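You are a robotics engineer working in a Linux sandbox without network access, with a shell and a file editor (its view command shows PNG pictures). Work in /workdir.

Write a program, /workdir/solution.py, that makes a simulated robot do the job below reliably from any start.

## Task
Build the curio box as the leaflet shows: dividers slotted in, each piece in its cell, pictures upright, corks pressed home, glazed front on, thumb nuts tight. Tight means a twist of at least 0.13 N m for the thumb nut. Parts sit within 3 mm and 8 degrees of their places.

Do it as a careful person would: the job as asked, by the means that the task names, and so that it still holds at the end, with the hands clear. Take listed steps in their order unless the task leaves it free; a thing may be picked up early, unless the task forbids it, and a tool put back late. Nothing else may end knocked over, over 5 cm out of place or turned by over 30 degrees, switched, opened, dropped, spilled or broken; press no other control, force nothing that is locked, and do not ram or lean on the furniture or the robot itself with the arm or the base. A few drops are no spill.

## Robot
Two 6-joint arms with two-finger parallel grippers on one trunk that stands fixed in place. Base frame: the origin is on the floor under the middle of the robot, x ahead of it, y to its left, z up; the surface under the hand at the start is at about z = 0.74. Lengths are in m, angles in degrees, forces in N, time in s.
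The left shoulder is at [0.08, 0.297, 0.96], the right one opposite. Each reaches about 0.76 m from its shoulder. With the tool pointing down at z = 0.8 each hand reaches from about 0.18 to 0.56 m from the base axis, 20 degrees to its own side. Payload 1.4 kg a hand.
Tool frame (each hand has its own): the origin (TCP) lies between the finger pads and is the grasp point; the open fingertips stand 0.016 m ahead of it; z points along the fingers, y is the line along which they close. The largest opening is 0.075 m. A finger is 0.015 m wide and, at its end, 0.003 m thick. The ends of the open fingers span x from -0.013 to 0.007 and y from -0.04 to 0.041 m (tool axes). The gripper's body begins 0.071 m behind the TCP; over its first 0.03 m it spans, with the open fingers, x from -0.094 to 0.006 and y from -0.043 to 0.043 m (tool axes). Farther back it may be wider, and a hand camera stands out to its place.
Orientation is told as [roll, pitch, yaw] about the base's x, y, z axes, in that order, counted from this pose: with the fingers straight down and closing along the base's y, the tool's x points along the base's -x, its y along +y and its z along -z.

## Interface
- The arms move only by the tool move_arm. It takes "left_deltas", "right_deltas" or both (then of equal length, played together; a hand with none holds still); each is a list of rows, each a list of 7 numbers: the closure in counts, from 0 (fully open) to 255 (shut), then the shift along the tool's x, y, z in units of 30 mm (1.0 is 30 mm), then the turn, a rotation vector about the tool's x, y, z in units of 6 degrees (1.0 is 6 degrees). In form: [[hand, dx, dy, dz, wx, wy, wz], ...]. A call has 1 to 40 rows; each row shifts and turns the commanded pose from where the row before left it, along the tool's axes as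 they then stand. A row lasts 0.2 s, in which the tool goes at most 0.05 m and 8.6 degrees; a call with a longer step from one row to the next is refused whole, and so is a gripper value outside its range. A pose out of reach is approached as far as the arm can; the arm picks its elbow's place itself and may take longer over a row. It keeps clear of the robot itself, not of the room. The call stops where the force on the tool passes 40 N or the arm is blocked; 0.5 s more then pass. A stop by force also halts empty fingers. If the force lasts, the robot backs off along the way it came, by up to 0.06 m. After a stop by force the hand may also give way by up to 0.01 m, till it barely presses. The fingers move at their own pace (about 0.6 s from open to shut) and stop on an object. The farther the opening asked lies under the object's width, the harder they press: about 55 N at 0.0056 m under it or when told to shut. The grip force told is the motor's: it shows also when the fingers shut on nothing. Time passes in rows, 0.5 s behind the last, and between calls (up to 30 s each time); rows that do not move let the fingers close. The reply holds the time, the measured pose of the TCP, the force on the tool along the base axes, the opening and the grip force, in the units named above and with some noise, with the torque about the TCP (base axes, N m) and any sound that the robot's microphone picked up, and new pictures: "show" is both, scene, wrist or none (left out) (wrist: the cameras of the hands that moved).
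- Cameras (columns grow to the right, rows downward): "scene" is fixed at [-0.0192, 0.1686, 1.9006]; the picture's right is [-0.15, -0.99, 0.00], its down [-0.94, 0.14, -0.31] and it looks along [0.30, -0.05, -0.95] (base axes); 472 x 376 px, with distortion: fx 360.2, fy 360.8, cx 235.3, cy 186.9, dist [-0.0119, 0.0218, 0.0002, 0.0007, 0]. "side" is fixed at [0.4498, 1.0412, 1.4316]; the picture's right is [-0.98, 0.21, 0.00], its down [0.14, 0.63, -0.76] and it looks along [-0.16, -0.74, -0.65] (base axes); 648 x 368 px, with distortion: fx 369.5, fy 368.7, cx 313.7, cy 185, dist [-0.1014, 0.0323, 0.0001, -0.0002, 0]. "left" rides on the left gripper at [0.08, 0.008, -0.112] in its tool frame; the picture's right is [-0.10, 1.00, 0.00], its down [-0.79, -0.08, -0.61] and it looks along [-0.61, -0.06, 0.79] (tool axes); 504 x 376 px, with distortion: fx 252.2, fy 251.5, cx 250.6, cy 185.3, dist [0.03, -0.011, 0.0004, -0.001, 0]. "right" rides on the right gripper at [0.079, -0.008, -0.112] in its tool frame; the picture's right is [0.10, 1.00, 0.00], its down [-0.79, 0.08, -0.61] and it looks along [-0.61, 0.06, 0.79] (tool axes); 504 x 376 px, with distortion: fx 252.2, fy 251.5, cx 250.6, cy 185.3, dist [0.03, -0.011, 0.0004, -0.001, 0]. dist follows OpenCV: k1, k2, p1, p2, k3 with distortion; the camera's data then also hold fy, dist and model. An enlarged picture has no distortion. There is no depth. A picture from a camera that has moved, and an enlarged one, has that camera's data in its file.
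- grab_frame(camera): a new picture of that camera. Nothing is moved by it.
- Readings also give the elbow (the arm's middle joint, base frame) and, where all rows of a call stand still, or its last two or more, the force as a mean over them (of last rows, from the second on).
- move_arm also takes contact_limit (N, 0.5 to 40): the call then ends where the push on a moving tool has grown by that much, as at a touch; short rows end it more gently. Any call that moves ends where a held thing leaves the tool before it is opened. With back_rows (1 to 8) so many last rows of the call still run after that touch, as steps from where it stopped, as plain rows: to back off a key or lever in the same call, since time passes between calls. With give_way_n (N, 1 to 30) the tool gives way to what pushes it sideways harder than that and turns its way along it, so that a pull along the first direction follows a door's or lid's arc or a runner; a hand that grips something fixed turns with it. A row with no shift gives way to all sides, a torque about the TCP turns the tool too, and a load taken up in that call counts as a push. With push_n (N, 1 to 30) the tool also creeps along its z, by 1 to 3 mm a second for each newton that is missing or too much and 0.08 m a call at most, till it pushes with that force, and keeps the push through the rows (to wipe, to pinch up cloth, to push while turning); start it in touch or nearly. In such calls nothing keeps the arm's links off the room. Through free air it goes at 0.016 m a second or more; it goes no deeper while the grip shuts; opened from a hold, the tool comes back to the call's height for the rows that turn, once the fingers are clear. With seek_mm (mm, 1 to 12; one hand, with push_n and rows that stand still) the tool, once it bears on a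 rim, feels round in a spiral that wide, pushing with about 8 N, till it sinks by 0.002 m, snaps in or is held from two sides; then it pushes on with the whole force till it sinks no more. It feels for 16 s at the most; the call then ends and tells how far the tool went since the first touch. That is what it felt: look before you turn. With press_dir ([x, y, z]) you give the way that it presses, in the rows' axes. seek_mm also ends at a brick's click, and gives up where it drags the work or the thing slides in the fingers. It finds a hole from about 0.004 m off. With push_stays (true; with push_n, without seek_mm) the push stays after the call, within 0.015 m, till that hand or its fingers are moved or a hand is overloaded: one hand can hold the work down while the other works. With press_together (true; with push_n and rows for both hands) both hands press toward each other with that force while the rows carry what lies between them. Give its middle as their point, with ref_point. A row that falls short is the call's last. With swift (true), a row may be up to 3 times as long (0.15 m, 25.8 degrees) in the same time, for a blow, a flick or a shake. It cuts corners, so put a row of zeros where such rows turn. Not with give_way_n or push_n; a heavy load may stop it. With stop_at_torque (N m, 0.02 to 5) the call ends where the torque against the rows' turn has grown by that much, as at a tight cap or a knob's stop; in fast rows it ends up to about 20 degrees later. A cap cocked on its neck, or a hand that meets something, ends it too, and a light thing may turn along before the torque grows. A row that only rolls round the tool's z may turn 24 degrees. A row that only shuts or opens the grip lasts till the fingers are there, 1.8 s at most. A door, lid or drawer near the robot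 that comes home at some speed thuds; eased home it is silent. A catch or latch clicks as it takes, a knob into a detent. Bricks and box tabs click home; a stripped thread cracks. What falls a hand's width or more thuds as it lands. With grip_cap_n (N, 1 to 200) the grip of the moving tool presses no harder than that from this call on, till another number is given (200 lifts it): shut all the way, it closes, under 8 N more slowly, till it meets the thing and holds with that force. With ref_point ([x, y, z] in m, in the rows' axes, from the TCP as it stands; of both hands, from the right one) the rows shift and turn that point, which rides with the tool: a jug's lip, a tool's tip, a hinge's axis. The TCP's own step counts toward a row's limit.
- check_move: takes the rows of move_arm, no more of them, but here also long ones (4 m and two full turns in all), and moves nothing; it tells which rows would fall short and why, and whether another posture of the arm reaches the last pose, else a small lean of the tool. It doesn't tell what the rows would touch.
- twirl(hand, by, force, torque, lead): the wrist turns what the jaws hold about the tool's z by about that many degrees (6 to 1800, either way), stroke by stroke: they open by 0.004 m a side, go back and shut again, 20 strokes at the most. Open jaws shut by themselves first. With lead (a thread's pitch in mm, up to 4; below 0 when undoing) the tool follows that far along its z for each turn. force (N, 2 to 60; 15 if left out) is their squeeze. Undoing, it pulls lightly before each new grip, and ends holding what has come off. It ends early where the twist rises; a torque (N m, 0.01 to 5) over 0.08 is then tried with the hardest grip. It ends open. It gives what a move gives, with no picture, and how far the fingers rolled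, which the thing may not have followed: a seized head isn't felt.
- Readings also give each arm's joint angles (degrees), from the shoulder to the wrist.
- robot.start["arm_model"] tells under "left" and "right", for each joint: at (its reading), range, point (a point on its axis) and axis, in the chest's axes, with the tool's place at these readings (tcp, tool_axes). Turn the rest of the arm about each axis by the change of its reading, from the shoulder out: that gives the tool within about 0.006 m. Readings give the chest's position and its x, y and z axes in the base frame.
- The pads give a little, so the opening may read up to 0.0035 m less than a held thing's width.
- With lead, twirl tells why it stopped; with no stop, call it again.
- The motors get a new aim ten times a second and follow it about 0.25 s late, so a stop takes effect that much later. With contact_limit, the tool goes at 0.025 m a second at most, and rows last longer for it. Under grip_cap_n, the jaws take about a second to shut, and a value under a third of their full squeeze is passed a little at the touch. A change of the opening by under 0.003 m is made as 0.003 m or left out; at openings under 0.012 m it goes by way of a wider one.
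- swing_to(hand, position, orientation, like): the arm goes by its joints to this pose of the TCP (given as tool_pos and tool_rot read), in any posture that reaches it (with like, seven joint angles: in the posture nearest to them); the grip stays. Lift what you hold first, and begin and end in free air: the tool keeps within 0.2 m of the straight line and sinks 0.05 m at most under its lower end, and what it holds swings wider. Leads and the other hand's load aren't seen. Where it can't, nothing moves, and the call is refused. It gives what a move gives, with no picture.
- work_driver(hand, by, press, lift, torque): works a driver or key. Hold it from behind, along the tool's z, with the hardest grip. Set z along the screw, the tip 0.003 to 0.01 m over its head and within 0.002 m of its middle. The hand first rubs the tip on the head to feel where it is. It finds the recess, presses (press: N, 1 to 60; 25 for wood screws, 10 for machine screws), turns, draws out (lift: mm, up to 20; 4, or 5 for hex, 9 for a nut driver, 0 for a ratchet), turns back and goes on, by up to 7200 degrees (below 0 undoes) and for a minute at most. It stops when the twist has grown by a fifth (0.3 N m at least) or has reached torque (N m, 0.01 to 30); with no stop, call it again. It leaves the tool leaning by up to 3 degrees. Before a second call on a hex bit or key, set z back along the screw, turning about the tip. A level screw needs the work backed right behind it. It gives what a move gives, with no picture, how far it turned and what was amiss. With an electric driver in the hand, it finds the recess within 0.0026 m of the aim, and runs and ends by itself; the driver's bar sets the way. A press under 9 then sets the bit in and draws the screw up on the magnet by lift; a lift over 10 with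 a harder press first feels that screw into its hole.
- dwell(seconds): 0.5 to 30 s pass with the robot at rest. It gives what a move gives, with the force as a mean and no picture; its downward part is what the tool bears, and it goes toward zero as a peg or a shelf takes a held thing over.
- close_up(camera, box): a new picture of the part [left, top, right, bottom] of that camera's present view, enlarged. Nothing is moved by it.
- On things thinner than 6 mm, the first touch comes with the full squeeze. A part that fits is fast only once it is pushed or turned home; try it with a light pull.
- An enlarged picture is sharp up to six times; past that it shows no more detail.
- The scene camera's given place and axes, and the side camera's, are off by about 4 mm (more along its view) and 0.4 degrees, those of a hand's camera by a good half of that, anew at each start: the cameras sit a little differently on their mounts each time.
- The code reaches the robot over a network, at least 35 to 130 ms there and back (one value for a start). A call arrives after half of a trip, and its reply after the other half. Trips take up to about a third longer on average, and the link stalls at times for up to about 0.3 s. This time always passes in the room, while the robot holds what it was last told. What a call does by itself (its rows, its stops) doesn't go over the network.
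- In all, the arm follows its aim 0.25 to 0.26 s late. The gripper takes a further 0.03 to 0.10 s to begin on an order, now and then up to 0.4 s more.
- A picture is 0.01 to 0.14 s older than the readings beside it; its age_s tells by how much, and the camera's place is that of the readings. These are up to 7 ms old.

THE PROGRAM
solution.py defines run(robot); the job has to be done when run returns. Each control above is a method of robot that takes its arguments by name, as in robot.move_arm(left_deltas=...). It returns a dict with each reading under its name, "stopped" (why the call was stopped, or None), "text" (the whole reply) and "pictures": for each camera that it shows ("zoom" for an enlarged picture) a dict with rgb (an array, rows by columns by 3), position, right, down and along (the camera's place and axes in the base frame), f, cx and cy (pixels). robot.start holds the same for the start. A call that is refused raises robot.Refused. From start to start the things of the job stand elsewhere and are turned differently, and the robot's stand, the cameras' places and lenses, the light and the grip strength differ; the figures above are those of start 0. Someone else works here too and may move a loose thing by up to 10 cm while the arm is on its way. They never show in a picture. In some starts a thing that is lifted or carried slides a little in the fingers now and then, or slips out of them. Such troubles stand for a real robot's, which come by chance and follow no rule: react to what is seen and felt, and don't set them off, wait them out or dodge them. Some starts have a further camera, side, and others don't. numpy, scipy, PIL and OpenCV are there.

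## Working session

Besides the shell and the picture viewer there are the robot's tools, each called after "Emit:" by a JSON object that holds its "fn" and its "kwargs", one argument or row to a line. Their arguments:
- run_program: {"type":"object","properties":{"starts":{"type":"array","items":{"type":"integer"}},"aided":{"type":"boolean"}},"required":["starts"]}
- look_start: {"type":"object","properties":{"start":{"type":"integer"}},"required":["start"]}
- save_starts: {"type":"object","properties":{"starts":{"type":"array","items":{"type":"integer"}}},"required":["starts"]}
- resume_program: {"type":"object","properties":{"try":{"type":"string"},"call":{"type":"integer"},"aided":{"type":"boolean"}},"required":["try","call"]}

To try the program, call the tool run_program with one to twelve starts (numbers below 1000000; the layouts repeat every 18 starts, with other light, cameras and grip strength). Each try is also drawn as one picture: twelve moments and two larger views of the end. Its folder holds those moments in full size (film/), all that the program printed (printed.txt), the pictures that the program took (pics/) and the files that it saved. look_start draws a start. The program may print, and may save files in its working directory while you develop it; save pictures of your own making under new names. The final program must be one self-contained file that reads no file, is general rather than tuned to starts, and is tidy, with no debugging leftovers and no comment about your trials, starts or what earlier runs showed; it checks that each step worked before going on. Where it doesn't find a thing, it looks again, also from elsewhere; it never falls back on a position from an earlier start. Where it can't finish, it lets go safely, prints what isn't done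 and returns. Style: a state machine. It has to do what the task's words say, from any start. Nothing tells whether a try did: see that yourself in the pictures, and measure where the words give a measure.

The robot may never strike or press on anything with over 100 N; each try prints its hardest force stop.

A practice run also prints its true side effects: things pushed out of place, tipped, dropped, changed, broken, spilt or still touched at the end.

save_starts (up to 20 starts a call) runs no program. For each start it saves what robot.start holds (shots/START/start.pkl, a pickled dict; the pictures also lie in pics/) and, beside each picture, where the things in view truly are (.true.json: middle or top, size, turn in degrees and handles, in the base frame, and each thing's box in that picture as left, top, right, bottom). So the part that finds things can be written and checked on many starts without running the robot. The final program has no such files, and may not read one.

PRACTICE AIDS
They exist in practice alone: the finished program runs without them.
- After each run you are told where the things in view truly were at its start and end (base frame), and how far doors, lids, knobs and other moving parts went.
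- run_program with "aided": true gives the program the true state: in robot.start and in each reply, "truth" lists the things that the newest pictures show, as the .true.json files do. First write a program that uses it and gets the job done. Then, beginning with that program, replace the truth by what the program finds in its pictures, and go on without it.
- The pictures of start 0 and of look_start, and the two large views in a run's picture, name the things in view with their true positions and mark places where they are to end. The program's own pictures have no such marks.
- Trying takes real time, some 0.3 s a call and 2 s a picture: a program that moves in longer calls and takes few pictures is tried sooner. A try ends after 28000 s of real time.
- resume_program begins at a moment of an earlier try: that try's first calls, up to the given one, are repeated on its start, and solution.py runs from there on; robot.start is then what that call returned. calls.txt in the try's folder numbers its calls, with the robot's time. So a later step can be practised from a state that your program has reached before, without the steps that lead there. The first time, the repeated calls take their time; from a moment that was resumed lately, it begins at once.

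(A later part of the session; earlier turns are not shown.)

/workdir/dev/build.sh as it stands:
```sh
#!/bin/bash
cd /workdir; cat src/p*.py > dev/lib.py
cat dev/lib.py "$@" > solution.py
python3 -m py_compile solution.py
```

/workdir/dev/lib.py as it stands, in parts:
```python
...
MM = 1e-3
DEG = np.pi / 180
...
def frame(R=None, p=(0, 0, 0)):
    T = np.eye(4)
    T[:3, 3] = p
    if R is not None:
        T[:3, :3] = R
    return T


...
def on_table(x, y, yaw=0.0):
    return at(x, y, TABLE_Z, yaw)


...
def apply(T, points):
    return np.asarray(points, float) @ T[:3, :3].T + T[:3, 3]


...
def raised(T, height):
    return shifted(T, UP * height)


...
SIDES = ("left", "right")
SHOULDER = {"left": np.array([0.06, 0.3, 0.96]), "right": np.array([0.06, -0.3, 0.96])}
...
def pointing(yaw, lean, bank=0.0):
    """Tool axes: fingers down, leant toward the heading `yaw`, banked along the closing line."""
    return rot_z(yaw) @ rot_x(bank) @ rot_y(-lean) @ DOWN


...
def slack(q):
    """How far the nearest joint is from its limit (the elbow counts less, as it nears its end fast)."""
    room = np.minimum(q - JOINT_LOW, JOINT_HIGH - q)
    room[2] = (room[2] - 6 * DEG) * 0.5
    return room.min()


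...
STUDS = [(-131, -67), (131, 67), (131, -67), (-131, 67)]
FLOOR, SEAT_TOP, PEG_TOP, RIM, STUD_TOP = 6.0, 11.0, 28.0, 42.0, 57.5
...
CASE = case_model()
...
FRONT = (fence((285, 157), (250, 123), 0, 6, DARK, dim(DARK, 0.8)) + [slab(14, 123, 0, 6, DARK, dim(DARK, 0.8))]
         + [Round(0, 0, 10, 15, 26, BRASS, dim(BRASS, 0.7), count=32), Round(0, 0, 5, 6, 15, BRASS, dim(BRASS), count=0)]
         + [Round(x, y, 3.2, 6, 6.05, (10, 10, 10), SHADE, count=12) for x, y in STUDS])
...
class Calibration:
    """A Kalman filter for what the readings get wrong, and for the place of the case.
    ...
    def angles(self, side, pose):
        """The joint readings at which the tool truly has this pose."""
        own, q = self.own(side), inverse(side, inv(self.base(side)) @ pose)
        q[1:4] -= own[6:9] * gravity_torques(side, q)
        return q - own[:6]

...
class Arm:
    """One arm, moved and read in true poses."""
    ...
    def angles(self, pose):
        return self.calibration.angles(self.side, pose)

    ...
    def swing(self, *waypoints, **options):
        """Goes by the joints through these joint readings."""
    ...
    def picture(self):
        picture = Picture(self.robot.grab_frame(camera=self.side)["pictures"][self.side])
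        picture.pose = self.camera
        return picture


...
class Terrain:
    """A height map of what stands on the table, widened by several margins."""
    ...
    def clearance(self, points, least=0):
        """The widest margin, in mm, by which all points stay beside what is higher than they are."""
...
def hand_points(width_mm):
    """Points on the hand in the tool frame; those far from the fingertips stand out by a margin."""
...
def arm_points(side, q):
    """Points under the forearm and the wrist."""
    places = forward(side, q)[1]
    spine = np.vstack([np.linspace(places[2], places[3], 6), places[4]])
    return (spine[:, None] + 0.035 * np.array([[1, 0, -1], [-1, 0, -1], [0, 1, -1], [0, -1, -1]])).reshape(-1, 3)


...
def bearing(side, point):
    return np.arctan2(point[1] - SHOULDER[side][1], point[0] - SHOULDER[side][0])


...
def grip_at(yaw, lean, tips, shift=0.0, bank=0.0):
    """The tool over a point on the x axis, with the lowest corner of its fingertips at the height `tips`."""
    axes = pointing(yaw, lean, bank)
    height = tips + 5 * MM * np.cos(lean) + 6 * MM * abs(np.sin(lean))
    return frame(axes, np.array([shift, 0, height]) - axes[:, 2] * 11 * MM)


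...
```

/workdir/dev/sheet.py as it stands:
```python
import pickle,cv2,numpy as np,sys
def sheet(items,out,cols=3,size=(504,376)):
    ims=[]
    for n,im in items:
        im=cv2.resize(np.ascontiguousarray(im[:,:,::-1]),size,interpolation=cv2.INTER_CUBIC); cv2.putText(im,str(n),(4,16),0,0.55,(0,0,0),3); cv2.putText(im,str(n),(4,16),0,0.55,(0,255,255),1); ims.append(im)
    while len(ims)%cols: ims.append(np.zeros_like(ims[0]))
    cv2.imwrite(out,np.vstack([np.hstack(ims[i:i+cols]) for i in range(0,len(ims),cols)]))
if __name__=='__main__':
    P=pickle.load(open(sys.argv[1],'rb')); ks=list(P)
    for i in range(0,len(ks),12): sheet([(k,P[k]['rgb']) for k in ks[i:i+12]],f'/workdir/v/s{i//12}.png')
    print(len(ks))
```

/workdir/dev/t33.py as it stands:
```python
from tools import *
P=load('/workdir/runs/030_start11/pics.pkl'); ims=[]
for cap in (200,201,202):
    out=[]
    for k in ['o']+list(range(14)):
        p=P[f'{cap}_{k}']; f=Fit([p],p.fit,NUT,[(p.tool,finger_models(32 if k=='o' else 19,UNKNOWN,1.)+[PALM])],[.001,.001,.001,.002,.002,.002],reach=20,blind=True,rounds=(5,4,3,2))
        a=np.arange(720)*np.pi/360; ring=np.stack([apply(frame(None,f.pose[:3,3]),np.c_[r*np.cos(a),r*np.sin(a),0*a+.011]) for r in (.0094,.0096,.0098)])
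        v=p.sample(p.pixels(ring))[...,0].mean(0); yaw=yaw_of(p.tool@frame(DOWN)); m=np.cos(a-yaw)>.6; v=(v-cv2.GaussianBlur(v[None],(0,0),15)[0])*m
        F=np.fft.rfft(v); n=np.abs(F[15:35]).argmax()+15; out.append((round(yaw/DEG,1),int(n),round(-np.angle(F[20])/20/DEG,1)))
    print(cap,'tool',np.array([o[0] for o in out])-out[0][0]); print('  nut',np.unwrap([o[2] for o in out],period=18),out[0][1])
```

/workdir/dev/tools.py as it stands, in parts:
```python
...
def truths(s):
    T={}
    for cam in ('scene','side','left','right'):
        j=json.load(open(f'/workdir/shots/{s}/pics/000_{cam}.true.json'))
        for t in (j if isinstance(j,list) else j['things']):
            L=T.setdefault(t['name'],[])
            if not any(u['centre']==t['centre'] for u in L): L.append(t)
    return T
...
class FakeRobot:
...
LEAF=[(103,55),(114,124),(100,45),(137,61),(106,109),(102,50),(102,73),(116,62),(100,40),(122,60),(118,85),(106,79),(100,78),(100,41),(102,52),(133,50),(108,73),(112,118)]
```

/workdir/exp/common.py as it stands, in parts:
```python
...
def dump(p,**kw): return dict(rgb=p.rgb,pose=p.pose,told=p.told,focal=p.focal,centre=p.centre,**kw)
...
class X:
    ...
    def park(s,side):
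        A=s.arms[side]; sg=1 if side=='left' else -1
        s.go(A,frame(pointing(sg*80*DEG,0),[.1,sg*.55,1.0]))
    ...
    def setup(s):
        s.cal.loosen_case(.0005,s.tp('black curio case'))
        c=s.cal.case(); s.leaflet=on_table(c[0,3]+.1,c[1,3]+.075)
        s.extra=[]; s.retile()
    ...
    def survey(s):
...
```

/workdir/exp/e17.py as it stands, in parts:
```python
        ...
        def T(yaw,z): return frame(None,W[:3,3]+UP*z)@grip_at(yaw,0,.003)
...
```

```bash
cd /workdir; cat runs/030_start11/log.txt | cut -c1-200 | tail -56; cd dev; python3 t33.py
```

```text
in tool [-0.8  0.  18.7]
200 0 lag [-0.   0.4 -0.2  0.9 -0.4  1.2] T [18.  7.  8.] F [-0.3 -0.9 -0.7] w 18.4 59.8 []
200 1 lag [-0.4  0.4 -0.3  1.1 -0.9  1.4] T [30.  7. 14.] F [-0.3 -1.4 -0.5] w 18.2 60.5 []
200 2 lag [-0.3  0.3 -0.2  0.9 -0.8  1.8] T [17.  7. 18.] F [ 0.3 -1.2  1.8] w 18.2 59.7 []
200 3 lag [-0.2  0.5 -0.4  1.1 -0.6  2.2] T [13. 12. 28.] F [-0.7 -0.4  0.8] w 18.2 59.8 []
200 4 lag [-0.3  0.5 -0.5  1.1 -0.6  2.5] T [22.  3. 25.] F [-0.2 -2.   0. ] w 18.2 60.0 []
200 5 lag [-0.4  0.4 -0.3  1.  -0.8  2.6] T [35. 11. 29.] F [-0.1 -2.5  0.4] w 18.2 59.9 []
200 6 lag [-0.3  0.4 -0.2  0.9 -0.6  2.6] T [ 6. 30. 32.] F [-1.1 -0.2  0.7] w 18.4 59.8 []
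200 7 lag [-0.3  0.2  0.1  0.6 -0.6  2.6] T [-8.  0. 28.] F [ 2.8  0.3 -0.7] w 18.4 59.4 []
200 8 lag [-0.3  0.3  0.   0.9 -0.6  2.7] T [13.  6. 42.] F [ 0.5 -1.5  0. ] w 18.6 59.9 []
200 9 lag [-0.2  0.2  0.   0.9 -0.6  2.5] T [16. -4. 27.] F [-0.2 -1.6  1.1] w 18.6 60.2 []
200 10 lag [-0.2  0.2  0.1  0.8 -0.8  1.6] T [ 14. -17.  14.] F [-1.1 -1.6  0.7] w 18.6 60.3 []
200 11 lag [ 0.1  0.1  0.3  0.7 -0.7  1.1] T [-18.  -6.   0.] F [2.3 0.4 0.4] w 18.4 60.4 []
200 12 lag [-0.2 -0.   0.4  0.7 -0.7  2. ] T [18.  0. 25.] F [ 0.7 -1.2  1.3] w 18.2 59.5 []
200 13 lag [-0.1 -0.2  0.5  0.6 -0.7  3.1] T [22.  4. 36.] F [ 1.3 -2.2  2.6] w 18.4 60.1 []
in tool [-0.4  0.9 19.1]
201 0 lag [-0.2  0.3 -0.1  0.8 -0.3  1.9] T [ 2.  8. 27.] F [ 3.3 -1.1  0. ] w 18.4 60.0 []
201 1 lag [-0.3  0.2  0.   0.6 -0.4  2.5] T [16.  6. 27.] F [-0.2 -1.   0.1] w 18.4 59.7 []
201 2 lag [-0.3  0.2 -0.1  0.8 -0.4  3.1] T [14. 15. 33.] F [-0.8 -1.1 -0.1] w 18.6 60.4 []
201 3 lag [-0.1  0.3 -0.1  1.  -0.3  2.4] T [ 5. 25. 32.] F [0.9 0.6 0.8] w 18.6 60.4 []
201 4 lag [-0.2  0.3 -0.2  1.1 -0.5  1.8] T [12.  9. 21.] F [-0.6 -1.1  0.2] w 18.6 59.9 []
201 5 lag [-0.1  0.4 -0.4  1.3 -0.5  1.5] T [14. 13. 13.] F [ 0.  -1.4  0.2] w 18.4 60.5 []
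201 6 lag [-0.1  0.2 -0.1  1.1 -0.6  1.6] T [23. -3. 14.] F [ 0.3 -1.9  1.5] w 18.2 59.8 []
201 7 lag [-0.3  0.2 -0.1  1.  -0.7  2.6] T [30. -1. 42.] F [ 1.3 -0.9  0.1] w 18.2 60.0 []
201 8 lag [-0.3  0.3 -0.2  1.2 -0.6  3. ] T [ 5.  1. 44.] F [ 0.  -0.5  0. ] w 18.4 60.0 []
201 9 lag [-0.3  0.3 -0.1  1.2 -0.7  2.9] T [23. -9. 32.] F [-0.1 -1.2  0.5] w 18.6 60.0 []
201 10 lag [-0.3  0.2 -0.   1.2 -0.9  2.1] T [12. -6. 22.] F [-1.1 -0.5  1.5] w 18.6 59.7 []
201 11 lag [ 0.1  0.1  0.1  1.1 -0.7  1.8] T [ 3.  6. 15.] F [ 1.2 -2.   1.5] w 18.6 60.1 []
201 12 lag [-0.1 -0.   0.3  0.9 -1.   1.5] T [ 18. -24.  14.] F [-0.3 -2.   0.8] w 18.4 59.9 []
201 13 lag [-0.1 -0.2  0.5  0.8 -1.   2.2] T [  4. -18.  27.] F [-0.4 -2.   1.8] w 18.2 59.5 []
in tool [ 1.  -0.3 17.5]
202 0 lag [-0.1  0.1  0.2  0.8 -0.2  0.8] T [15.  7.  9.] F [-3.7 -0.1 -0.2] w 18.4 59.8 []
202 1 lag [-0.4  0.3 -0.   1.  -0.4  1.7] T [ -8. -18.  25.] F [-3.8  0.1 -0.5] w 18.2 59.9 []
202 2 lag [-0.5  0.3 -0.1  1.2 -0.3  2.9] T [  8. -16.  38.] F [-2.9 -0.2  2. ] w 18.4 60.2 []
202 3 lag [-0.4  0.3  0.   1.1 -0.4  2.8] T [ 7.  3. 34.] F [ 0.  -0.2  0.6] w 18.6 60.2 []
202 4 lag [-0.2  0.2  0.   1.  -0.4  2.3] T [-11. -10.  25.] F [-0.8  0.2  1.9] w 18.6 59.8 []
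202 5 lag [-0.1  0.1  0.1  0.9 -0.5  1.6] T [ 6.  7. 18.] F [-1.2 -0.4  0.4] w 18.6 60.3 []
202 6 lag [-0.3  0.3 -0.   1.2 -0.8  1.3] T [ 0. -8. 10.] F [ 0.5 -1.6  0.1] w 18.4 60.0 []
202 7 lag [-0.1  0.2  0.1  1.  -0.7  1.6] T [ 7. 12. 19.] F [-0.5 -0.7  1.5] w 18.2 60.0 []
202 8 lag [-0.2  0.1  0.1  1.  -0.7  2.8] T [ -3. -11.  39.] F [-1.9  0.4  1. ] w 18.4 59.8 []
202 9 lag [-0.2  0.2  0.1  1.1 -0.7  3. ] T [ 8.  0. 38.] F [ 0.1 -2.5  1.2] w 18.4 60.0 []
202 10 lag [-0.2  0.2  0.2  1.1 -0.9  2.6] T [23. -4. 28.] F [ 0.7 -1.8  1. ] w 18.6 60.0 []
202 11 lag [ 0.   0.   0.3  1.  -0.9  2.1] T [12. -1. 21.] F [-0.1 -0.7  1.3] w 18.6 60.5 []
202 12 lag [ 0.1  0.1  0.2  1.  -0.8  1.6] T [ 6.  3. 10.] F [ 1.1 -1.6  1.7] w 18.4 60.0 []
202 13 lag [ 0.1 -0.1  0.4  0.7 -0.9  1.7] T [10.  1. 16.] F [ 0.1 -2.1  1.4] w 18.2 59.5 []
200 tool [  0.   -3.6  -8.1 -12.7 -17.4 -21.9 -26.7 -31.4 -35.9 -40.9 -46.2 -52.2 -58.7 -62.7 -66.6]
  nut [  4.5   4.3   3.9   0.5  -3.5  -7.7 -11.4 -14.6 -17.9 -18.7 -12.4 -10.8 -10.1 -12.4  -9.3] 20
201 tool [  0.   -2.3  -6.5 -10.9 -16.8 -22.2 -27.6 -32.4 -37.4 -42.5 -47.7 -53.3 -59.  -64.4 -68.6]
  nut [-1.7 -1.8 -2.2 -2.6 -2.9 -2.6 -2.7 -3.2 -8.9 -5.   4.   5.8 12.8 10.3 12.7] 20
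202 tool [  0.   -4.9  -8.7 -12.8 -17.9 -23.6 -29.6 -34.6 -39.6 -43.1 -48.  -53.3 -59.1 -64.6 -69.8]
  nut [ -5.6  -7.9  -1.5   6.3  -2.1  -4.3  -3.9  -4.7  -6.2   0.4   4.9   3.7  -3.6 -11.4 -18.5] 20
```

```bash
cd /workdir/dev; cat > t34.py <<'EOF'
from tools import *
for st in range(18):
    r=FakeRobot(st); T=truths(st); cal=Calibration(); arms={k:Arm(r,k,cal) for k in SIDES}
    t=T['black curio case'][0]; C=on_table(*t['centre'][:2],t['yaw']*DEG); leaf=on_table(C[0,3]+LEAF[st][0]*MM,C[1,3]+LEAF[st][1]*MM)
    ter=Terrain([(C,CASE[:5]),(raised(C,RIM*MM),FRONT)],leaf); out=[]
    for sx,sy in STUDS:
        P=apply(C,np.array([sx,sy,RIM+6])*MM); best=[]
        for A in arms.values():
            b=bearing(A.side,P)
            for lean in (0,8,15,22,30,40):
                ok=[]
                for y in np.arange(-130,131,10):
                    G=frame(None,P)@grip_at(b+y*DEG,lean*DEG,.005); q=A.angles(G)
                    ok.append(slack(q)>4*DEG and slack(A.angles(raised(G,.02)))>2*DEG and ter.clearance(np.vstack([apply(G,hand_points(34)),arm_points(A.side,q)]),4)>0)
                n=max(len(s) for s in ''.join('1' if o else ' ' for o in ok).split(' ')); best.append((n*10-10,-abs(lean-12),A.side[0],lean))
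        m=max(best); out.append(f'({P[0]:.2f},{P[1]:.2f}) {m[2]}{m[3]:2d}:{m[0]:3d}')
    print(st,*out)
EOF
python3 t34.py
```

```text
0 (0.29,0.37) l 0:240 (0.39,0.10) l15:220 (0.26,0.11) r15:220 (0.42,0.36) l15:220
1 (0.43,0.14) l15:220 (0.56,-0.12) r22:160 (0.42,-0.12) r15:220 (0.56,0.14) l22:160
2 (0.33,0.28) l 0:240 (0.47,0.01) l 8:220 (0.33,0.01) r15:220 (0.47,0.28) l15:220
3 (0.40,0.17) l 0:240 (0.50,-0.10) r15:220 (0.37,-0.09) r 0:240 (0.54,0.16) l15:220
4 (0.45,0.26) l15:220 (0.59,0.01) r40: 80 (0.46,0.00) r15:220 (0.59,0.27) l22:160
5 (0.43,0.22) l 0:240 (0.57,-0.04) r40:120 (0.43,-0.04) r15:220 (0.56,0.22) l 8:220
6 (0.26,0.34) l 0:240 (0.42,0.09) l 8:210 (0.29,0.08) l 0:240 (0.40,0.35) l 0:240
7 (0.42,0.35) l 0:240 (0.53,0.08) l15:160 (0.40,0.09) l15:220 (0.56,0.34) l15:220
8 (0.39,0.22) l 0:240 (0.53,-0.04) r22:140 (0.40,-0.04) r15:220 (0.52,0.23) l15:220
9 (0.42,0.18) l 0:240 (0.54,-0.09) r15:160 (0.41,-0.09) r15:220 (0.55,0.17) l 8:220
10 (0.30,0.23) l 0:240 (0.44,-0.03) r15:220 (0.30,-0.03) r 0:240 (0.44,0.23) l 0:240
11 (0.32,0.26) l 0:240 (0.45,-0.00) r15:220 (0.31,-0.00) r15:220 (0.45,0.26) l15:220
12 (0.42,0.27) l 0:240 (0.54,-0.00) r40:120 (0.41,0.00) r15:220 (0.56,0.26) l15:220
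13 (0.42,-0.04) r15:220 (0.29,0.23) l 0:240 (0.43,0.22) l15:220 (0.29,-0.04) r 0:240
14 (0.52,-0.04) r30:160 (0.35,0.19) l 0:240 (0.48,0.21) l15:220 (0.39,-0.06) r15:220
15 (0.37,0.22) l 0:240 (0.46,-0.06) r15:220 (0.33,-0.04) r 0:240 (0.50,0.20) l15:220
16 (0.40,0.14) l 0:240 (0.57,-0.10) r30:140 (0.43,-0.12) r15:220 (0.54,0.16) l15:220
17 (0.41,0.25) l 0:240 (0.55,-0.00) r40:120 (0.42,-0.01) r15:220 (0.54,0.26) l15:220
```

```bash
cd /workdir
cat > exp/e18.py <<'EOF'
def run(robot):
    x=X(robot); x.setup(); P={}
    x.park('left'); x.park('right'); x.survey()
    for side,sg in (('left',1),('right',-1)):
        A=x.arms[side]
        for az,r in ((35,.3),(30,.45),(-10,.42),(-40,.45),(-35,.28)):
            a=az*sg*DEG; T=frame(pointing(a,45*DEG),SHOULDER[side]+[r*np.cos(a),r*np.sin(a),.06])
            A.swing(A.angles(T)); P[f'{side}{az}']=dump(A.picture(),tool=A.pose)
        x.park(side)
    pickle.dump(P,open('pics.pkl','wb')); pickle.dump(robot.start['truth'],open('truth.pkl','wb'))
EOF
dev/build.sh exp/common.py exp/e18.py
```

```text
(no output)
```

Emit:
{"fn": "run_program", "kwargs": {
  "starts": [0,1,2,3,4,5,6,7,8],
  "aided": true
}}

```text
start 0: the program ran to its end; ended at 33 s after 37 calls; force stops 0; side effects: none; picture: runs/031_start0/film.png
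truly, at the start (base frame, m): black curio case middle [0.34, 0.237, 0.769], turned -96.0 degrees; long divider middle [0.501, -0.095, 0.762], turned -90.0 degrees; short divider middle [0.467, -0.015, 0.762], turned -90.0 degrees; short divider middle [0.467, -0.175, 0.762], turned -90.0 degrees; short divider middle [0.433, -0.095, 0.762], turned -90.0 degrees; red pigment jar middle [0.199, 0.138, 0.751], turned -116.0 degrees; blue pigment jar middle [0.271, -0.177, 0.751], turned -17.0 degrees; green pigment jar middle [0.293, -0.305, 0.751], turned -122.0 degrees; red cotton reel middle [0.189, 0.007, 0.755], turned 137.0 degrees; black cotton reel middle [0.343, -0.164, 0.755], turned -175.0 degrees; fish picture block middle [0.322, 0.033, 0.753], turned -164.0 degrees; bee picture block middle [0.585, -0.002, 0.753], turned 110.0 degrees; watch picture block middle [0.367, -0.059, 0.753], turned -81.0 degrees; glazed front middle [0.285, 0.56, 0.753], turned -90.0 degrees; cork stopper middle [0.211, 0.083, 0.748], turned -7.0 degrees; cork stopper middle [0.204, 0.272, 0.748], turned 49.0 degrees
truly, at the end (base frame, m): black curio case middle [0.34, 0.237, 0.769], turned -96.0 degrees; long divider middle [0.501, -0.095, 0.762], turned -90.0 degrees; short divider middle [0.467, -0.015, 0.762], turned -90.0 degrees; short divider middle [0.467, -0.175, 0.762], turned -90.0 degrees; short divider middle [0.433, -0.095, 0.762], turned -90.0 degrees; red pigment jar middle [0.199, 0.138, 0.751], turned -116.0 degrees; blue pigment jar middle [0.271, -0.177, 0.751], turned -17.0 degrees; green pigment jar middle [0.293, -0.305, 0.751], turned -122.0 degrees; red cotton reel middle [0.189, 0.007, 0.755], turned 137.0 degrees; black cotton reel middle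 [0.343, -0.164, 0.755], turned -175.0 degrees; fish picture block middle [0.322, 0.033, 0.753], turned -164.0 degrees; bee picture block middle [0.585, -0.002, 0.753], turned 110.0 degrees; watch picture block middle [0.367, -0.059, 0.753], turned -81.0 degrees; glazed front middle [0.285, 0.56, 0.753], turned -90.0 degrees; cork stopper middle [0.211, 0.083, 0.748], turned -7.0 degrees; cork stopper middle [0.204, 0.272, 0.748], turned 49.0 degrees

start 1: the program ran to its end; ended at 37 s after 41 calls; force stops 0; side effects: none; picture: runs/031_start1/film.png
truly, at the start (base frame, m): black curio case middle [0.492, 0.011, 0.769], turned -91.0 degrees; long divider middle [0.685, -0.328, 0.762], turned -99.0 degrees; short divider middle [0.664, -0.244, 0.762], turned -99.0 degrees; short divider middle [0.64, -0.402, 0.762], turned -99.0 degrees; short divider middle [0.618, -0.318, 0.762], turned -99.0 degrees; red pigment jar middle [0.361, -0.478, 0.751], turned 126.0 degrees; blue pigment jar middle [0.368, 0.02, 0.751], turned -31.0 degrees; green pigment jar middle [0.338, -0.392, 0.751], turned 176.0 degrees; red cotton reel middle [0.518, -0.185, 0.755], turned 83.0 degrees; black cotton reel middle [0.354, -0.227, 0.755], turned -13.0 degrees; fish picture block middle [0.465, -0.173, 0.753], turned 86.0 degrees; bee picture block middle [0.499, -0.348, 0.753], turned -162.0 degrees; watch picture block middle [0.42, -0.24, 0.753], turned -70.0 degrees; glazed front middle [0.434, 0.337, 0.753], turned -87.0 degrees; cork stopper middle [0.518, -0.278, 0.748], turned -124.0 degrees; cork stopper middle [0.41, -0.358, 0.748], turned 156.0 degrees
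truly, at the end (base frame, m): black curio case middle [0.492, 0.011, 0.769], turned -91.0 degrees; long divider middle [0.685, -0.328, 0.762], turned -99.0 degrees; short divider middle [0.664, -0.244, 0.762], turned -99.0 degrees; short divider middle [0.64, -0.402, 0.762], turned -99.0 degrees; short divider middle [0.618, -0.318, 0.762], turned -99.0 degrees; red pigment jar middle [0.361, -0.478, 0.751], turned 126.0 degrees; blue pigment jar middle [0.368, 0.02, 0.751], turned -31.0 degrees; green pigment jar middle [0.338, -0.392, 0.751], turned 176.0 degrees; red cotton reel middle [0.518, -0.185, 0.755], turned 83.0 degrees; black cotton reel middle [0.354, -0.227, 0.755], turned -13.0 degrees; fish picture block middle [0.465, -0.173, 0.753], turned 86.0 degrees; bee picture block middle [0.499, -0.348, 0.753], turned -162.0 degrees; watch picture block middle [0.42, -0.24, 0.753], turned -70.0 degrees; glazed front middle [0.434, 0.337, 0.753], turned -87.0 degrees; cork stopper middle [0.518, -0.278, 0.748], turned -124.0 degrees; cork stopper middle [0.41, -0.358, 0.748], turned 156.0 degrees

start 2: the program ran to its end; ended at 35 s after 37 calls; force stops 0; side effects: none; picture: runs/031_start2/film.png
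truly, at the start (base frame, m): black curio case middle [0.401, 0.146, 0.769], turned -90.0 degrees; long divider middle [0.551, -0.195, 0.762], turned -90.0 degrees; short divider middle [0.517, -0.115, 0.762], turned -90.0 degrees; short divider middle [0.517, -0.275, 0.762], turned -90.0 degrees; short divider middle [0.483, -0.195, 0.762], turned -90.0 degrees; red pigment jar middle [0.262, 0.016, 0.751], turned -115.0 degrees; blue pigment jar middle [0.617, -0.306, 0.751], turned 141.0 degrees; green pigment jar middle [0.261, -0.293, 0.751], turned -92.0 degrees; red cotton reel middle [0.322, -0.086, 0.755], turned -12.0 degrees; black cotton reel middle [0.238, -0.227, 0.755], turned -1.0 degrees; fish picture block middle [0.386, -0.096, 0.753], turned -7.0 degrees; bee picture block middle [0.635, -0.077, 0.753], turned -47.0 degrees; watch picture block middle [0.418, -0.369, 0.753], turned -19.0 degrees; glazed front middle [0.33, 0.453, 0.753], turned -89.0 degrees; cork stopper middle [0.332, -0.138, 0.748], turned 33.0 degrees; cork stopper middle [0.431, -0.192, 0.748], turned -149.0 degrees
truly, at the end (base frame, m): black curio case middle [0.401, 0.146, 0.769], turned -90.0 degrees; long divider middle [0.551, -0.195, 0.762], turned -90.0 degrees; short divider middle [0.517, -0.115, 0.762], turned -90.0 degrees; short divider middle [0.517, -0.275, 0.762], turned -90.0 degrees; short divider middle [0.483, -0.195, 0.762], turned -90.0 degrees; red pigment jar middle [0.262, 0.016, 0.751], turned -115.0 degrees; blue pigment jar middle [0.617, -0.306, 0.751], turned 141.0 degrees; green pigment jar middle [0.261, -0.293, 0.751], turned -92.0 degrees; red cotton reel middle [0.322, -0.086, 0.755], turned -12.0 degrees; black cotton reel middle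 [0.238, -0.227, 0.755], turned -1.0 degrees; fish picture block middle [0.386, -0.096, 0.753], turned -7.0 degrees; bee picture block middle [0.635, -0.077, 0.753], turned -47.0 degrees; watch picture block middle [0.418, -0.369, 0.753], turned -19.0 degrees; glazed front middle [0.33, 0.453, 0.753], turned -89.0 degrees; cork stopper middle [0.332, -0.138, 0.748], turned 33.0 degrees; cork stopper middle [0.431, -0.192, 0.748], turned -149.0 degrees

start 3: the program ran to its end; ended at 35 s after 34 calls; force stops 0; side effects: none; picture: runs/031_start3/film.png
truly, at the start (base frame, m): black curio case middle [0.453, 0.036, 0.769], turned -97.0 degrees; long divider middle [0.645, -0.341, 0.762], turned -90.0 degrees; short divider middle [0.611, -0.261, 0.762], turned -90.0 degrees; short divider middle [0.611, -0.421, 0.762], turned -90.0 degrees; short divider middle [0.577, -0.342, 0.762], turned -90.0 degrees; red pigment jar middle [0.383, -0.154, 0.751], turned 0.0 degrees; blue pigment jar middle [0.438, -0.166, 0.751], turned -58.0 degrees; green pigment jar middle [0.451, -0.406, 0.751], turned 170.0 degrees; red cotton reel middle [0.497, -0.222, 0.755], turned -67.0 degrees; black cotton reel middle [0.493, -0.154, 0.755], turned 38.0 degrees; fish picture block middle [0.723, -0.283, 0.753], turned -20.0 degrees; bee picture block middle [0.426, -0.33, 0.753], turned 118.0 degrees; watch picture block middle [0.484, -0.348, 0.753], turned -178.0 degrees; glazed front middle [0.426, 0.37, 0.753], turned -92.0 degrees; cork stopper middle [0.386, -0.21, 0.748], turned 67.0 degrees; cork stopper middle [0.328, -0.079, 0.748], turned -18.0 degrees
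truly, at the end (base frame, m): black curio case middle [0.453, 0.036, 0.769], turned -97.0 degrees; long divider middle [0.645, -0.341, 0.762], turned -90.0 degrees; short divider middle [0.611, -0.261, 0.762], turned -90.0 degrees; short divider middle [0.611, -0.421, 0.762], turned -90.0 degrees; short divider middle [0.577, -0.342, 0.762], turned -90.0 degrees; red pigment jar middle [0.383, -0.154, 0.751], turned 0.0 degrees; blue pigment jar middle [0.438, -0.166, 0.751], turned -58.0 degrees; green pigment jar middle [0.451, -0.406, 0.751], turned 170.0 degrees; red cotton reel middle [0.497, -0.222, 0.755], turned -67.0 degrees; black cotton reel middle [0.493, -0.154, 0.755], turned 38.0 degrees; fish picture block middle [0.723, -0.283, 0.753], turned -20.0 degrees; bee picture block middle [0.426, -0.33, 0.753], turned 118.0 degrees; watch picture block middle [0.484, -0.348, 0.753], turned -178.0 degrees; glazed front middle [0.426, 0.37, 0.753], turned -92.0 degrees; cork stopper middle [0.386, -0.21, 0.748], turned 67.0 degrees; cork stopper middle [0.328, -0.079, 0.748], turned -18.0 degrees

start 4: the program ran to its end; ended at 34 s after 40 calls; force stops 0; side effects: none; picture: runs/031_start4/film.png
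truly, at the start (base frame, m): black curio case middle [0.522, 0.135, 0.769], turned -89.0 degrees; long divider middle [0.713, -0.172, 0.762], turned -83.0 degrees; short divider middle [0.669, -0.097, 0.762], turned -83.0 degrees; short divider middle [0.689, -0.256, 0.762], turned -83.0 degrees; short divider middle [0.645, -0.181, 0.762], turned -83.0 degrees; red pigment jar middle [0.411, 0.155, 0.751], turned 84.0 degrees; blue pigment jar middle [0.357, -0.145, 0.751], turned 59.0 degrees; green pigment jar middle [0.551, -0.33, 0.751], turned -77.0 degrees; red cotton reel middle [0.403, -0.264, 0.755], turned -17.0 degrees; black cotton reel middle [0.538, -0.231, 0.755], turned -163.0 degrees; fish picture block middle [0.496, -0.063, 0.753], turned -65.0 degrees; bee picture block middle [0.786, -0.138, 0.753], turned 161.0 degrees; watch picture block middle [0.494, -0.153, 0.753], turned 55.0 degrees; glazed front middle [0.478, 0.522, 0.753], turned -91.0 degrees; cork stopper middle [0.559, -0.185, 0.748], turned -151.0 degrees; cork stopper middle [0.4, -0.059, 0.748], turned 110.0 degrees
truly, at the end (base frame, m): black curio case middle [0.522, 0.135, 0.769], turned -89.0 degrees; long divider middle [0.713, -0.172, 0.762], turned -83.0 degrees; short divider middle [0.669, -0.097, 0.762], turned -83.0 degrees; short divider middle [0.689, -0.256, 0.762], turned -83.0 degrees; short divider middle [0.645, -0.181, 0.762], turned -83.0 degrees; red pigment jar middle [0.411, 0.155, 0.751], turned 84.0 degrees; blue pigment jar middle [0.357, -0.145, 0.751], turned 59.0 degrees; green pigment jar middle [0.551, -0.33, 0.751], turned -77.0 degrees; red cotton reel middle [0.403, -0.264, 0.755], turned -17.0 degrees; black cotton reel middle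 [0.538, -0.231, 0.755], turned -163.0 degrees; fish picture block middle [0.496, -0.063, 0.753], turned -65.0 degrees; bee picture block middle [0.786, -0.138, 0.753], turned 161.0 degrees; watch picture block middle [0.494, -0.153, 0.753], turned 55.0 degrees; glazed front middle [0.478, 0.522, 0.753], turned -91.0 degrees; cork stopper middle [0.559, -0.185, 0.748], turned -151.0 degrees; cork stopper middle [0.4, -0.059, 0.748], turned 110.0 degrees

start 5: the program ran to its end; ended at 34 s after 41 calls; force stops 0; side effects: none; picture: runs/031_start5/film.png
truly, at the start (base frame, m): black curio case middle [0.498, 0.091, 0.769], turned -90.0 degrees; long divider middle [0.642, -0.26, 0.762], turned -89.0 degrees; short divider middle [0.606, -0.181, 0.762], turned -89.0 degrees; short divider middle [0.609, -0.341, 0.762], turned -89.0 degrees; short divider middle [0.574, -0.261, 0.762], turned -89.0 degrees; red pigment jar middle [0.461, -0.345, 0.751], turned 47.0 degrees; blue pigment jar middle [0.362, 0.075, 0.751], turned 46.0 degrees; green pigment jar middle [0.751, -0.175, 0.751], turned -155.0 degrees; red cotton reel middle [0.39, -0.249, 0.755], turned 129.0 degrees; black cotton reel middle [0.362, -0.371, 0.755], turned -178.0 degrees; fish picture block middle [0.359, -0.009, 0.753], turned 78.0 degrees; bee picture block middle [0.7, -0.367, 0.753], turned -109.0 degrees; watch picture block middle [0.467, -0.428, 0.753], turned -23.0 degrees; glazed front middle [0.431, 0.418, 0.753], turned -91.0 degrees; cork stopper middle [0.444, -0.096, 0.748], turned -72.0 degrees; cork stopper middle [0.384, -0.316, 0.748], turned -100.0 degrees
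truly, at the end (base frame, m): black curio case middle [0.498, 0.091, 0.769], turned -90.0 degrees; long divider middle [0.642, -0.26, 0.762], turned -89.0 degrees; short divider middle [0.606, -0.181, 0.762], turned -89.0 degrees; short divider middle [0.609, -0.341, 0.762], turned -89.0 degrees; short divider middle [0.574, -0.261, 0.762], turned -89.0 degrees; red pigment jar middle [0.461, -0.345, 0.751], turned 47.0 degrees; blue pigment jar middle [0.362, 0.075, 0.751], turned 46.0 degrees; green pigment jar middle [0.751, -0.175, 0.751], turned -155.0 degrees; red cotton reel middle [0.39, -0.249, 0.755], turned 129.0 degrees; black cotton reel middle [0.362, -0.371, 0.755], turned -178.0 degrees; fish picture block middle [0.359, -0.009, 0.753], turned 78.0 degrees; bee picture block middle [0.7, -0.367, 0.753], turned -109.0 degrees; watch picture block middle [0.467, -0.428, 0.753], turned -23.0 degrees; glazed front middle [0.431, 0.418, 0.753], turned -91.0 degrees; cork stopper middle [0.444, -0.096, 0.748], turned -72.0 degrees; cork stopper middle [0.384, -0.316, 0.748], turned -100.0 degrees

start 6: the program ran to its end; ended at 36 s after 34 calls; force stops 0; side effects: none; picture: runs/031_start6/film.png
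truly, at the start (base frame, m): black curio case middle [0.343, 0.214, 0.769], turned -85.0 degrees; long divider middle [0.501, -0.095, 0.762], turned -90.0 degrees; short divider middle [0.467, -0.015, 0.762], turned -90.0 degrees; short divider middle [0.467, -0.175, 0.762], turned -90.0 degrees; short divider middle [0.433, -0.095, 0.762], turned -90.0 degrees; red pigment jar middle [0.377, 0.028, 0.751], turned 142.0 degrees; blue pigment jar middle [0.327, -0.203, 0.751], turned 104.0 degrees; green pigment jar middle [0.327, -0.024, 0.751], turned 175.0 degrees; red cotton reel middle [0.241, -0.226, 0.755], turned -54.0 degrees; black cotton reel middle [0.279, -0.134, 0.755], turned -147.0 degrees; fish picture block middle [0.595, -0.055, 0.753], turned -6.0 degrees; bee picture block middle [0.224, -0.14, 0.753], turned -173.0 degrees; watch picture block middle [0.26, -0.014, 0.753], turned 81.0 degrees; glazed front middle [0.266, 0.565, 0.753], turned -92.0 degrees; cork stopper middle [0.224, 0.138, 0.748], turned 109.0 degrees; cork stopper middle [0.244, 0.035, 0.748], turned 34.0 degrees
truly, at the end (base frame, m): black curio case middle [0.343, 0.214, 0.769], turned -85.0 degrees; long divider middle [0.501, -0.095, 0.762], turned -90.0 degrees; short divider middle [0.467, -0.015, 0.762], turned -90.0 degrees; short divider middle [0.467, -0.175, 0.762], turned -90.0 degrees; short divider middle [0.433, -0.095, 0.762], turned -90.0 degrees; red pigment jar middle [0.377, 0.028, 0.751], turned 142.0 degrees; blue pigment jar middle [0.327, -0.203, 0.751], turned 104.0 degrees; green pigment jar middle [0.327, -0.024, 0.751], turned 175.0 degrees; red cotton reel middle [0.241, -0.226, 0.755], turned -54.0 degrees; black cotton reel middle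 [0.279, -0.134, 0.755], turned -147.0 degrees; fish picture block middle [0.595, -0.055, 0.753], turned -6.0 degrees; bee picture block middle [0.224, -0.14, 0.753], turned -173.0 degrees; watch picture block middle [0.26, -0.014, 0.753], turned 81.0 degrees; glazed front middle [0.266, 0.565, 0.753], turned -92.0 degrees; cork stopper middle [0.224, 0.138, 0.748], turned 109.0 degrees; cork stopper middle [0.244, 0.035, 0.748], turned 34.0 degrees

start 7: the program ran to its end; ended at 34 s after 34 calls; force stops 0; side effects: none; picture: runs/031_start7/film.png
truly, at the start (base frame, m): black curio case middle [0.479, 0.217, 0.769], turned -95.0 degrees; long divider middle [0.655, -0.14, 0.762], turned -90.0 degrees; short divider middle [0.621, -0.06, 0.762], turned -90.0 degrees; short divider middle [0.622, -0.22, 0.762], turned -90.0 degrees; short divider middle [0.587, -0.14, 0.762], turned -90.0 degrees; red pigment jar middle [0.365, -0.069, 0.751], turned 28.0 degrees; blue pigment jar middle [0.346, -0.127, 0.751], turned 101.0 degrees; green pigment jar middle [0.44, -0.015, 0.751], turned -49.0 degrees; red cotton reel middle [0.358, -0.227, 0.755], turned 104.0 degrees; black cotton reel middle [0.341, -0.177, 0.755], turned 132.0 degrees; fish picture block middle [0.518, -0.024, 0.753], turned -41.0 degrees; bee picture block middle [0.423, -0.16, 0.753], turned 23.0 degrees; watch picture block middle [0.414, -0.299, 0.753], turned 20.0 degrees; glazed front middle [0.422, 0.538, 0.753], turned -84.0 degrees; cork stopper middle [0.513, -0.256, 0.748], turned 47.0 degrees; cork stopper middle [0.351, 0.342, 0.748], turned 38.0 degrees
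truly, at the end (base frame, m): black curio case middle [0.479, 0.217, 0.769], turned -95.0 degrees; long divider middle [0.655, -0.14, 0.762], turned -90.0 degrees; short divider middle [0.621, -0.06, 0.762], turned -90.0 degrees; short divider middle [0.622, -0.22, 0.762], turned -90.0 degrees; short divider middle [0.587, -0.14, 0.762], turned -90.0 degrees; red pigment jar middle [0.365, -0.069, 0.751], turned 28.0 degrees; blue pigment jar middle [0.346, -0.127, 0.751], turned 101.0 degrees; green pigment jar middle [0.44, -0.015, 0.751], turned -49.0 degrees; red cotton reel middle [0.358, -0.227, 0.755], turned 104.0 degrees; black cotton reel middle [0.341, -0.177, 0.755], turned 132.0 degrees; fish picture block middle [0.518, -0.024, 0.753], turned -41.0 degrees; bee picture block middle [0.423, -0.16, 0.753], turned 23.0 degrees; watch picture block middle [0.414, -0.299, 0.753], turned 20.0 degrees; glazed front middle [0.422, 0.538, 0.753], turned -84.0 degrees; cork stopper middle [0.513, -0.256, 0.748], turned 47.0 degrees; cork stopper middle [0.351, 0.342, 0.748], turned 38.0 degrees

start 8: the program ran to its end; ended at 36 s after 41 calls; force stops 0; side effects: none; picture: runs/031_start8/film.png
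truly, at the start (base frame, m): black curio case middle [0.46, 0.093, 0.769], turned -89.0 degrees; long divider middle [0.593, -0.257, 0.762], turned -90.0 degrees; short divider middle [0.558, -0.178, 0.762], turned -90.0 degrees; short divider middle [0.559, -0.338, 0.762], turned -90.0 degrees; short divider middle [0.525, -0.258, 0.762], turned -90.0 degrees; red pigment jar middle [0.309, -0.145, 0.751], turned -19.0 degrees; blue pigment jar middle [0.349, 0.019, 0.751], turned 40.0 degrees; green pigment jar middle [0.705, -0.291, 0.751], turned 153.0 degrees; red cotton reel middle [0.462, -0.099, 0.755], turned 127.0 degrees; black cotton reel middle [0.426, -0.322, 0.755], turned 146.0 degrees; fish picture block middle [0.659, -0.142, 0.753], turned 99.0 degrees; bee picture block middle [0.391, -0.177, 0.753], turned -150.0 degrees; watch picture block middle [0.358, -0.321, 0.753], turned 20.0 degrees; glazed front middle [0.381, 0.416, 0.753], turned -94.0 degrees; cork stopper middle [0.322, -0.203, 0.748], turned -156.0 degrees; cork stopper middle [0.428, -0.45, 0.748], turned 139.0 degrees
truly, at the end (base frame, m): black curio case middle [0.46, 0.093, 0.769], turned -89.0 degrees; long divider middle [0.593, -0.257, 0.762], turned -90.0 degrees; short divider middle [0.558, -0.178, 0.762], turned -90.0 degrees; short divider middle [0.559, -0.338, 0.762], turned -90.0 degrees; short divider middle [0.525, -0.258, 0.762], turned -90.0 degrees; red pigment jar middle [0.309, -0.145, 0.751], turned -19.0 degrees; blue pigment jar middle [0.349, 0.019, 0.751], turned 40.0 degrees; green pigment jar middle [0.705, -0.291, 0.751], turned 153.0 degrees; red cotton reel middle [0.462, -0.099, 0.755], turned 127.0 degrees; black cotton reel middle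 [0.426, -0.322, 0.755], turned 146.0 degrees; fish picture block middle [0.659, -0.142, 0.753], turned 99.0 degrees; bee picture block middle [0.391, -0.177, 0.753], turned -150.0 degrees; watch picture block middle [0.358, -0.321, 0.753], turned 20.0 degrees; glazed front middle [0.381, 0.416, 0.753], turned -94.0 degrees; cork stopper middle [0.322, -0.203, 0.748], turned -156.0 degrees; cork stopper middle [0.428, -0.45, 0.748], turned 139.0 degrees
```

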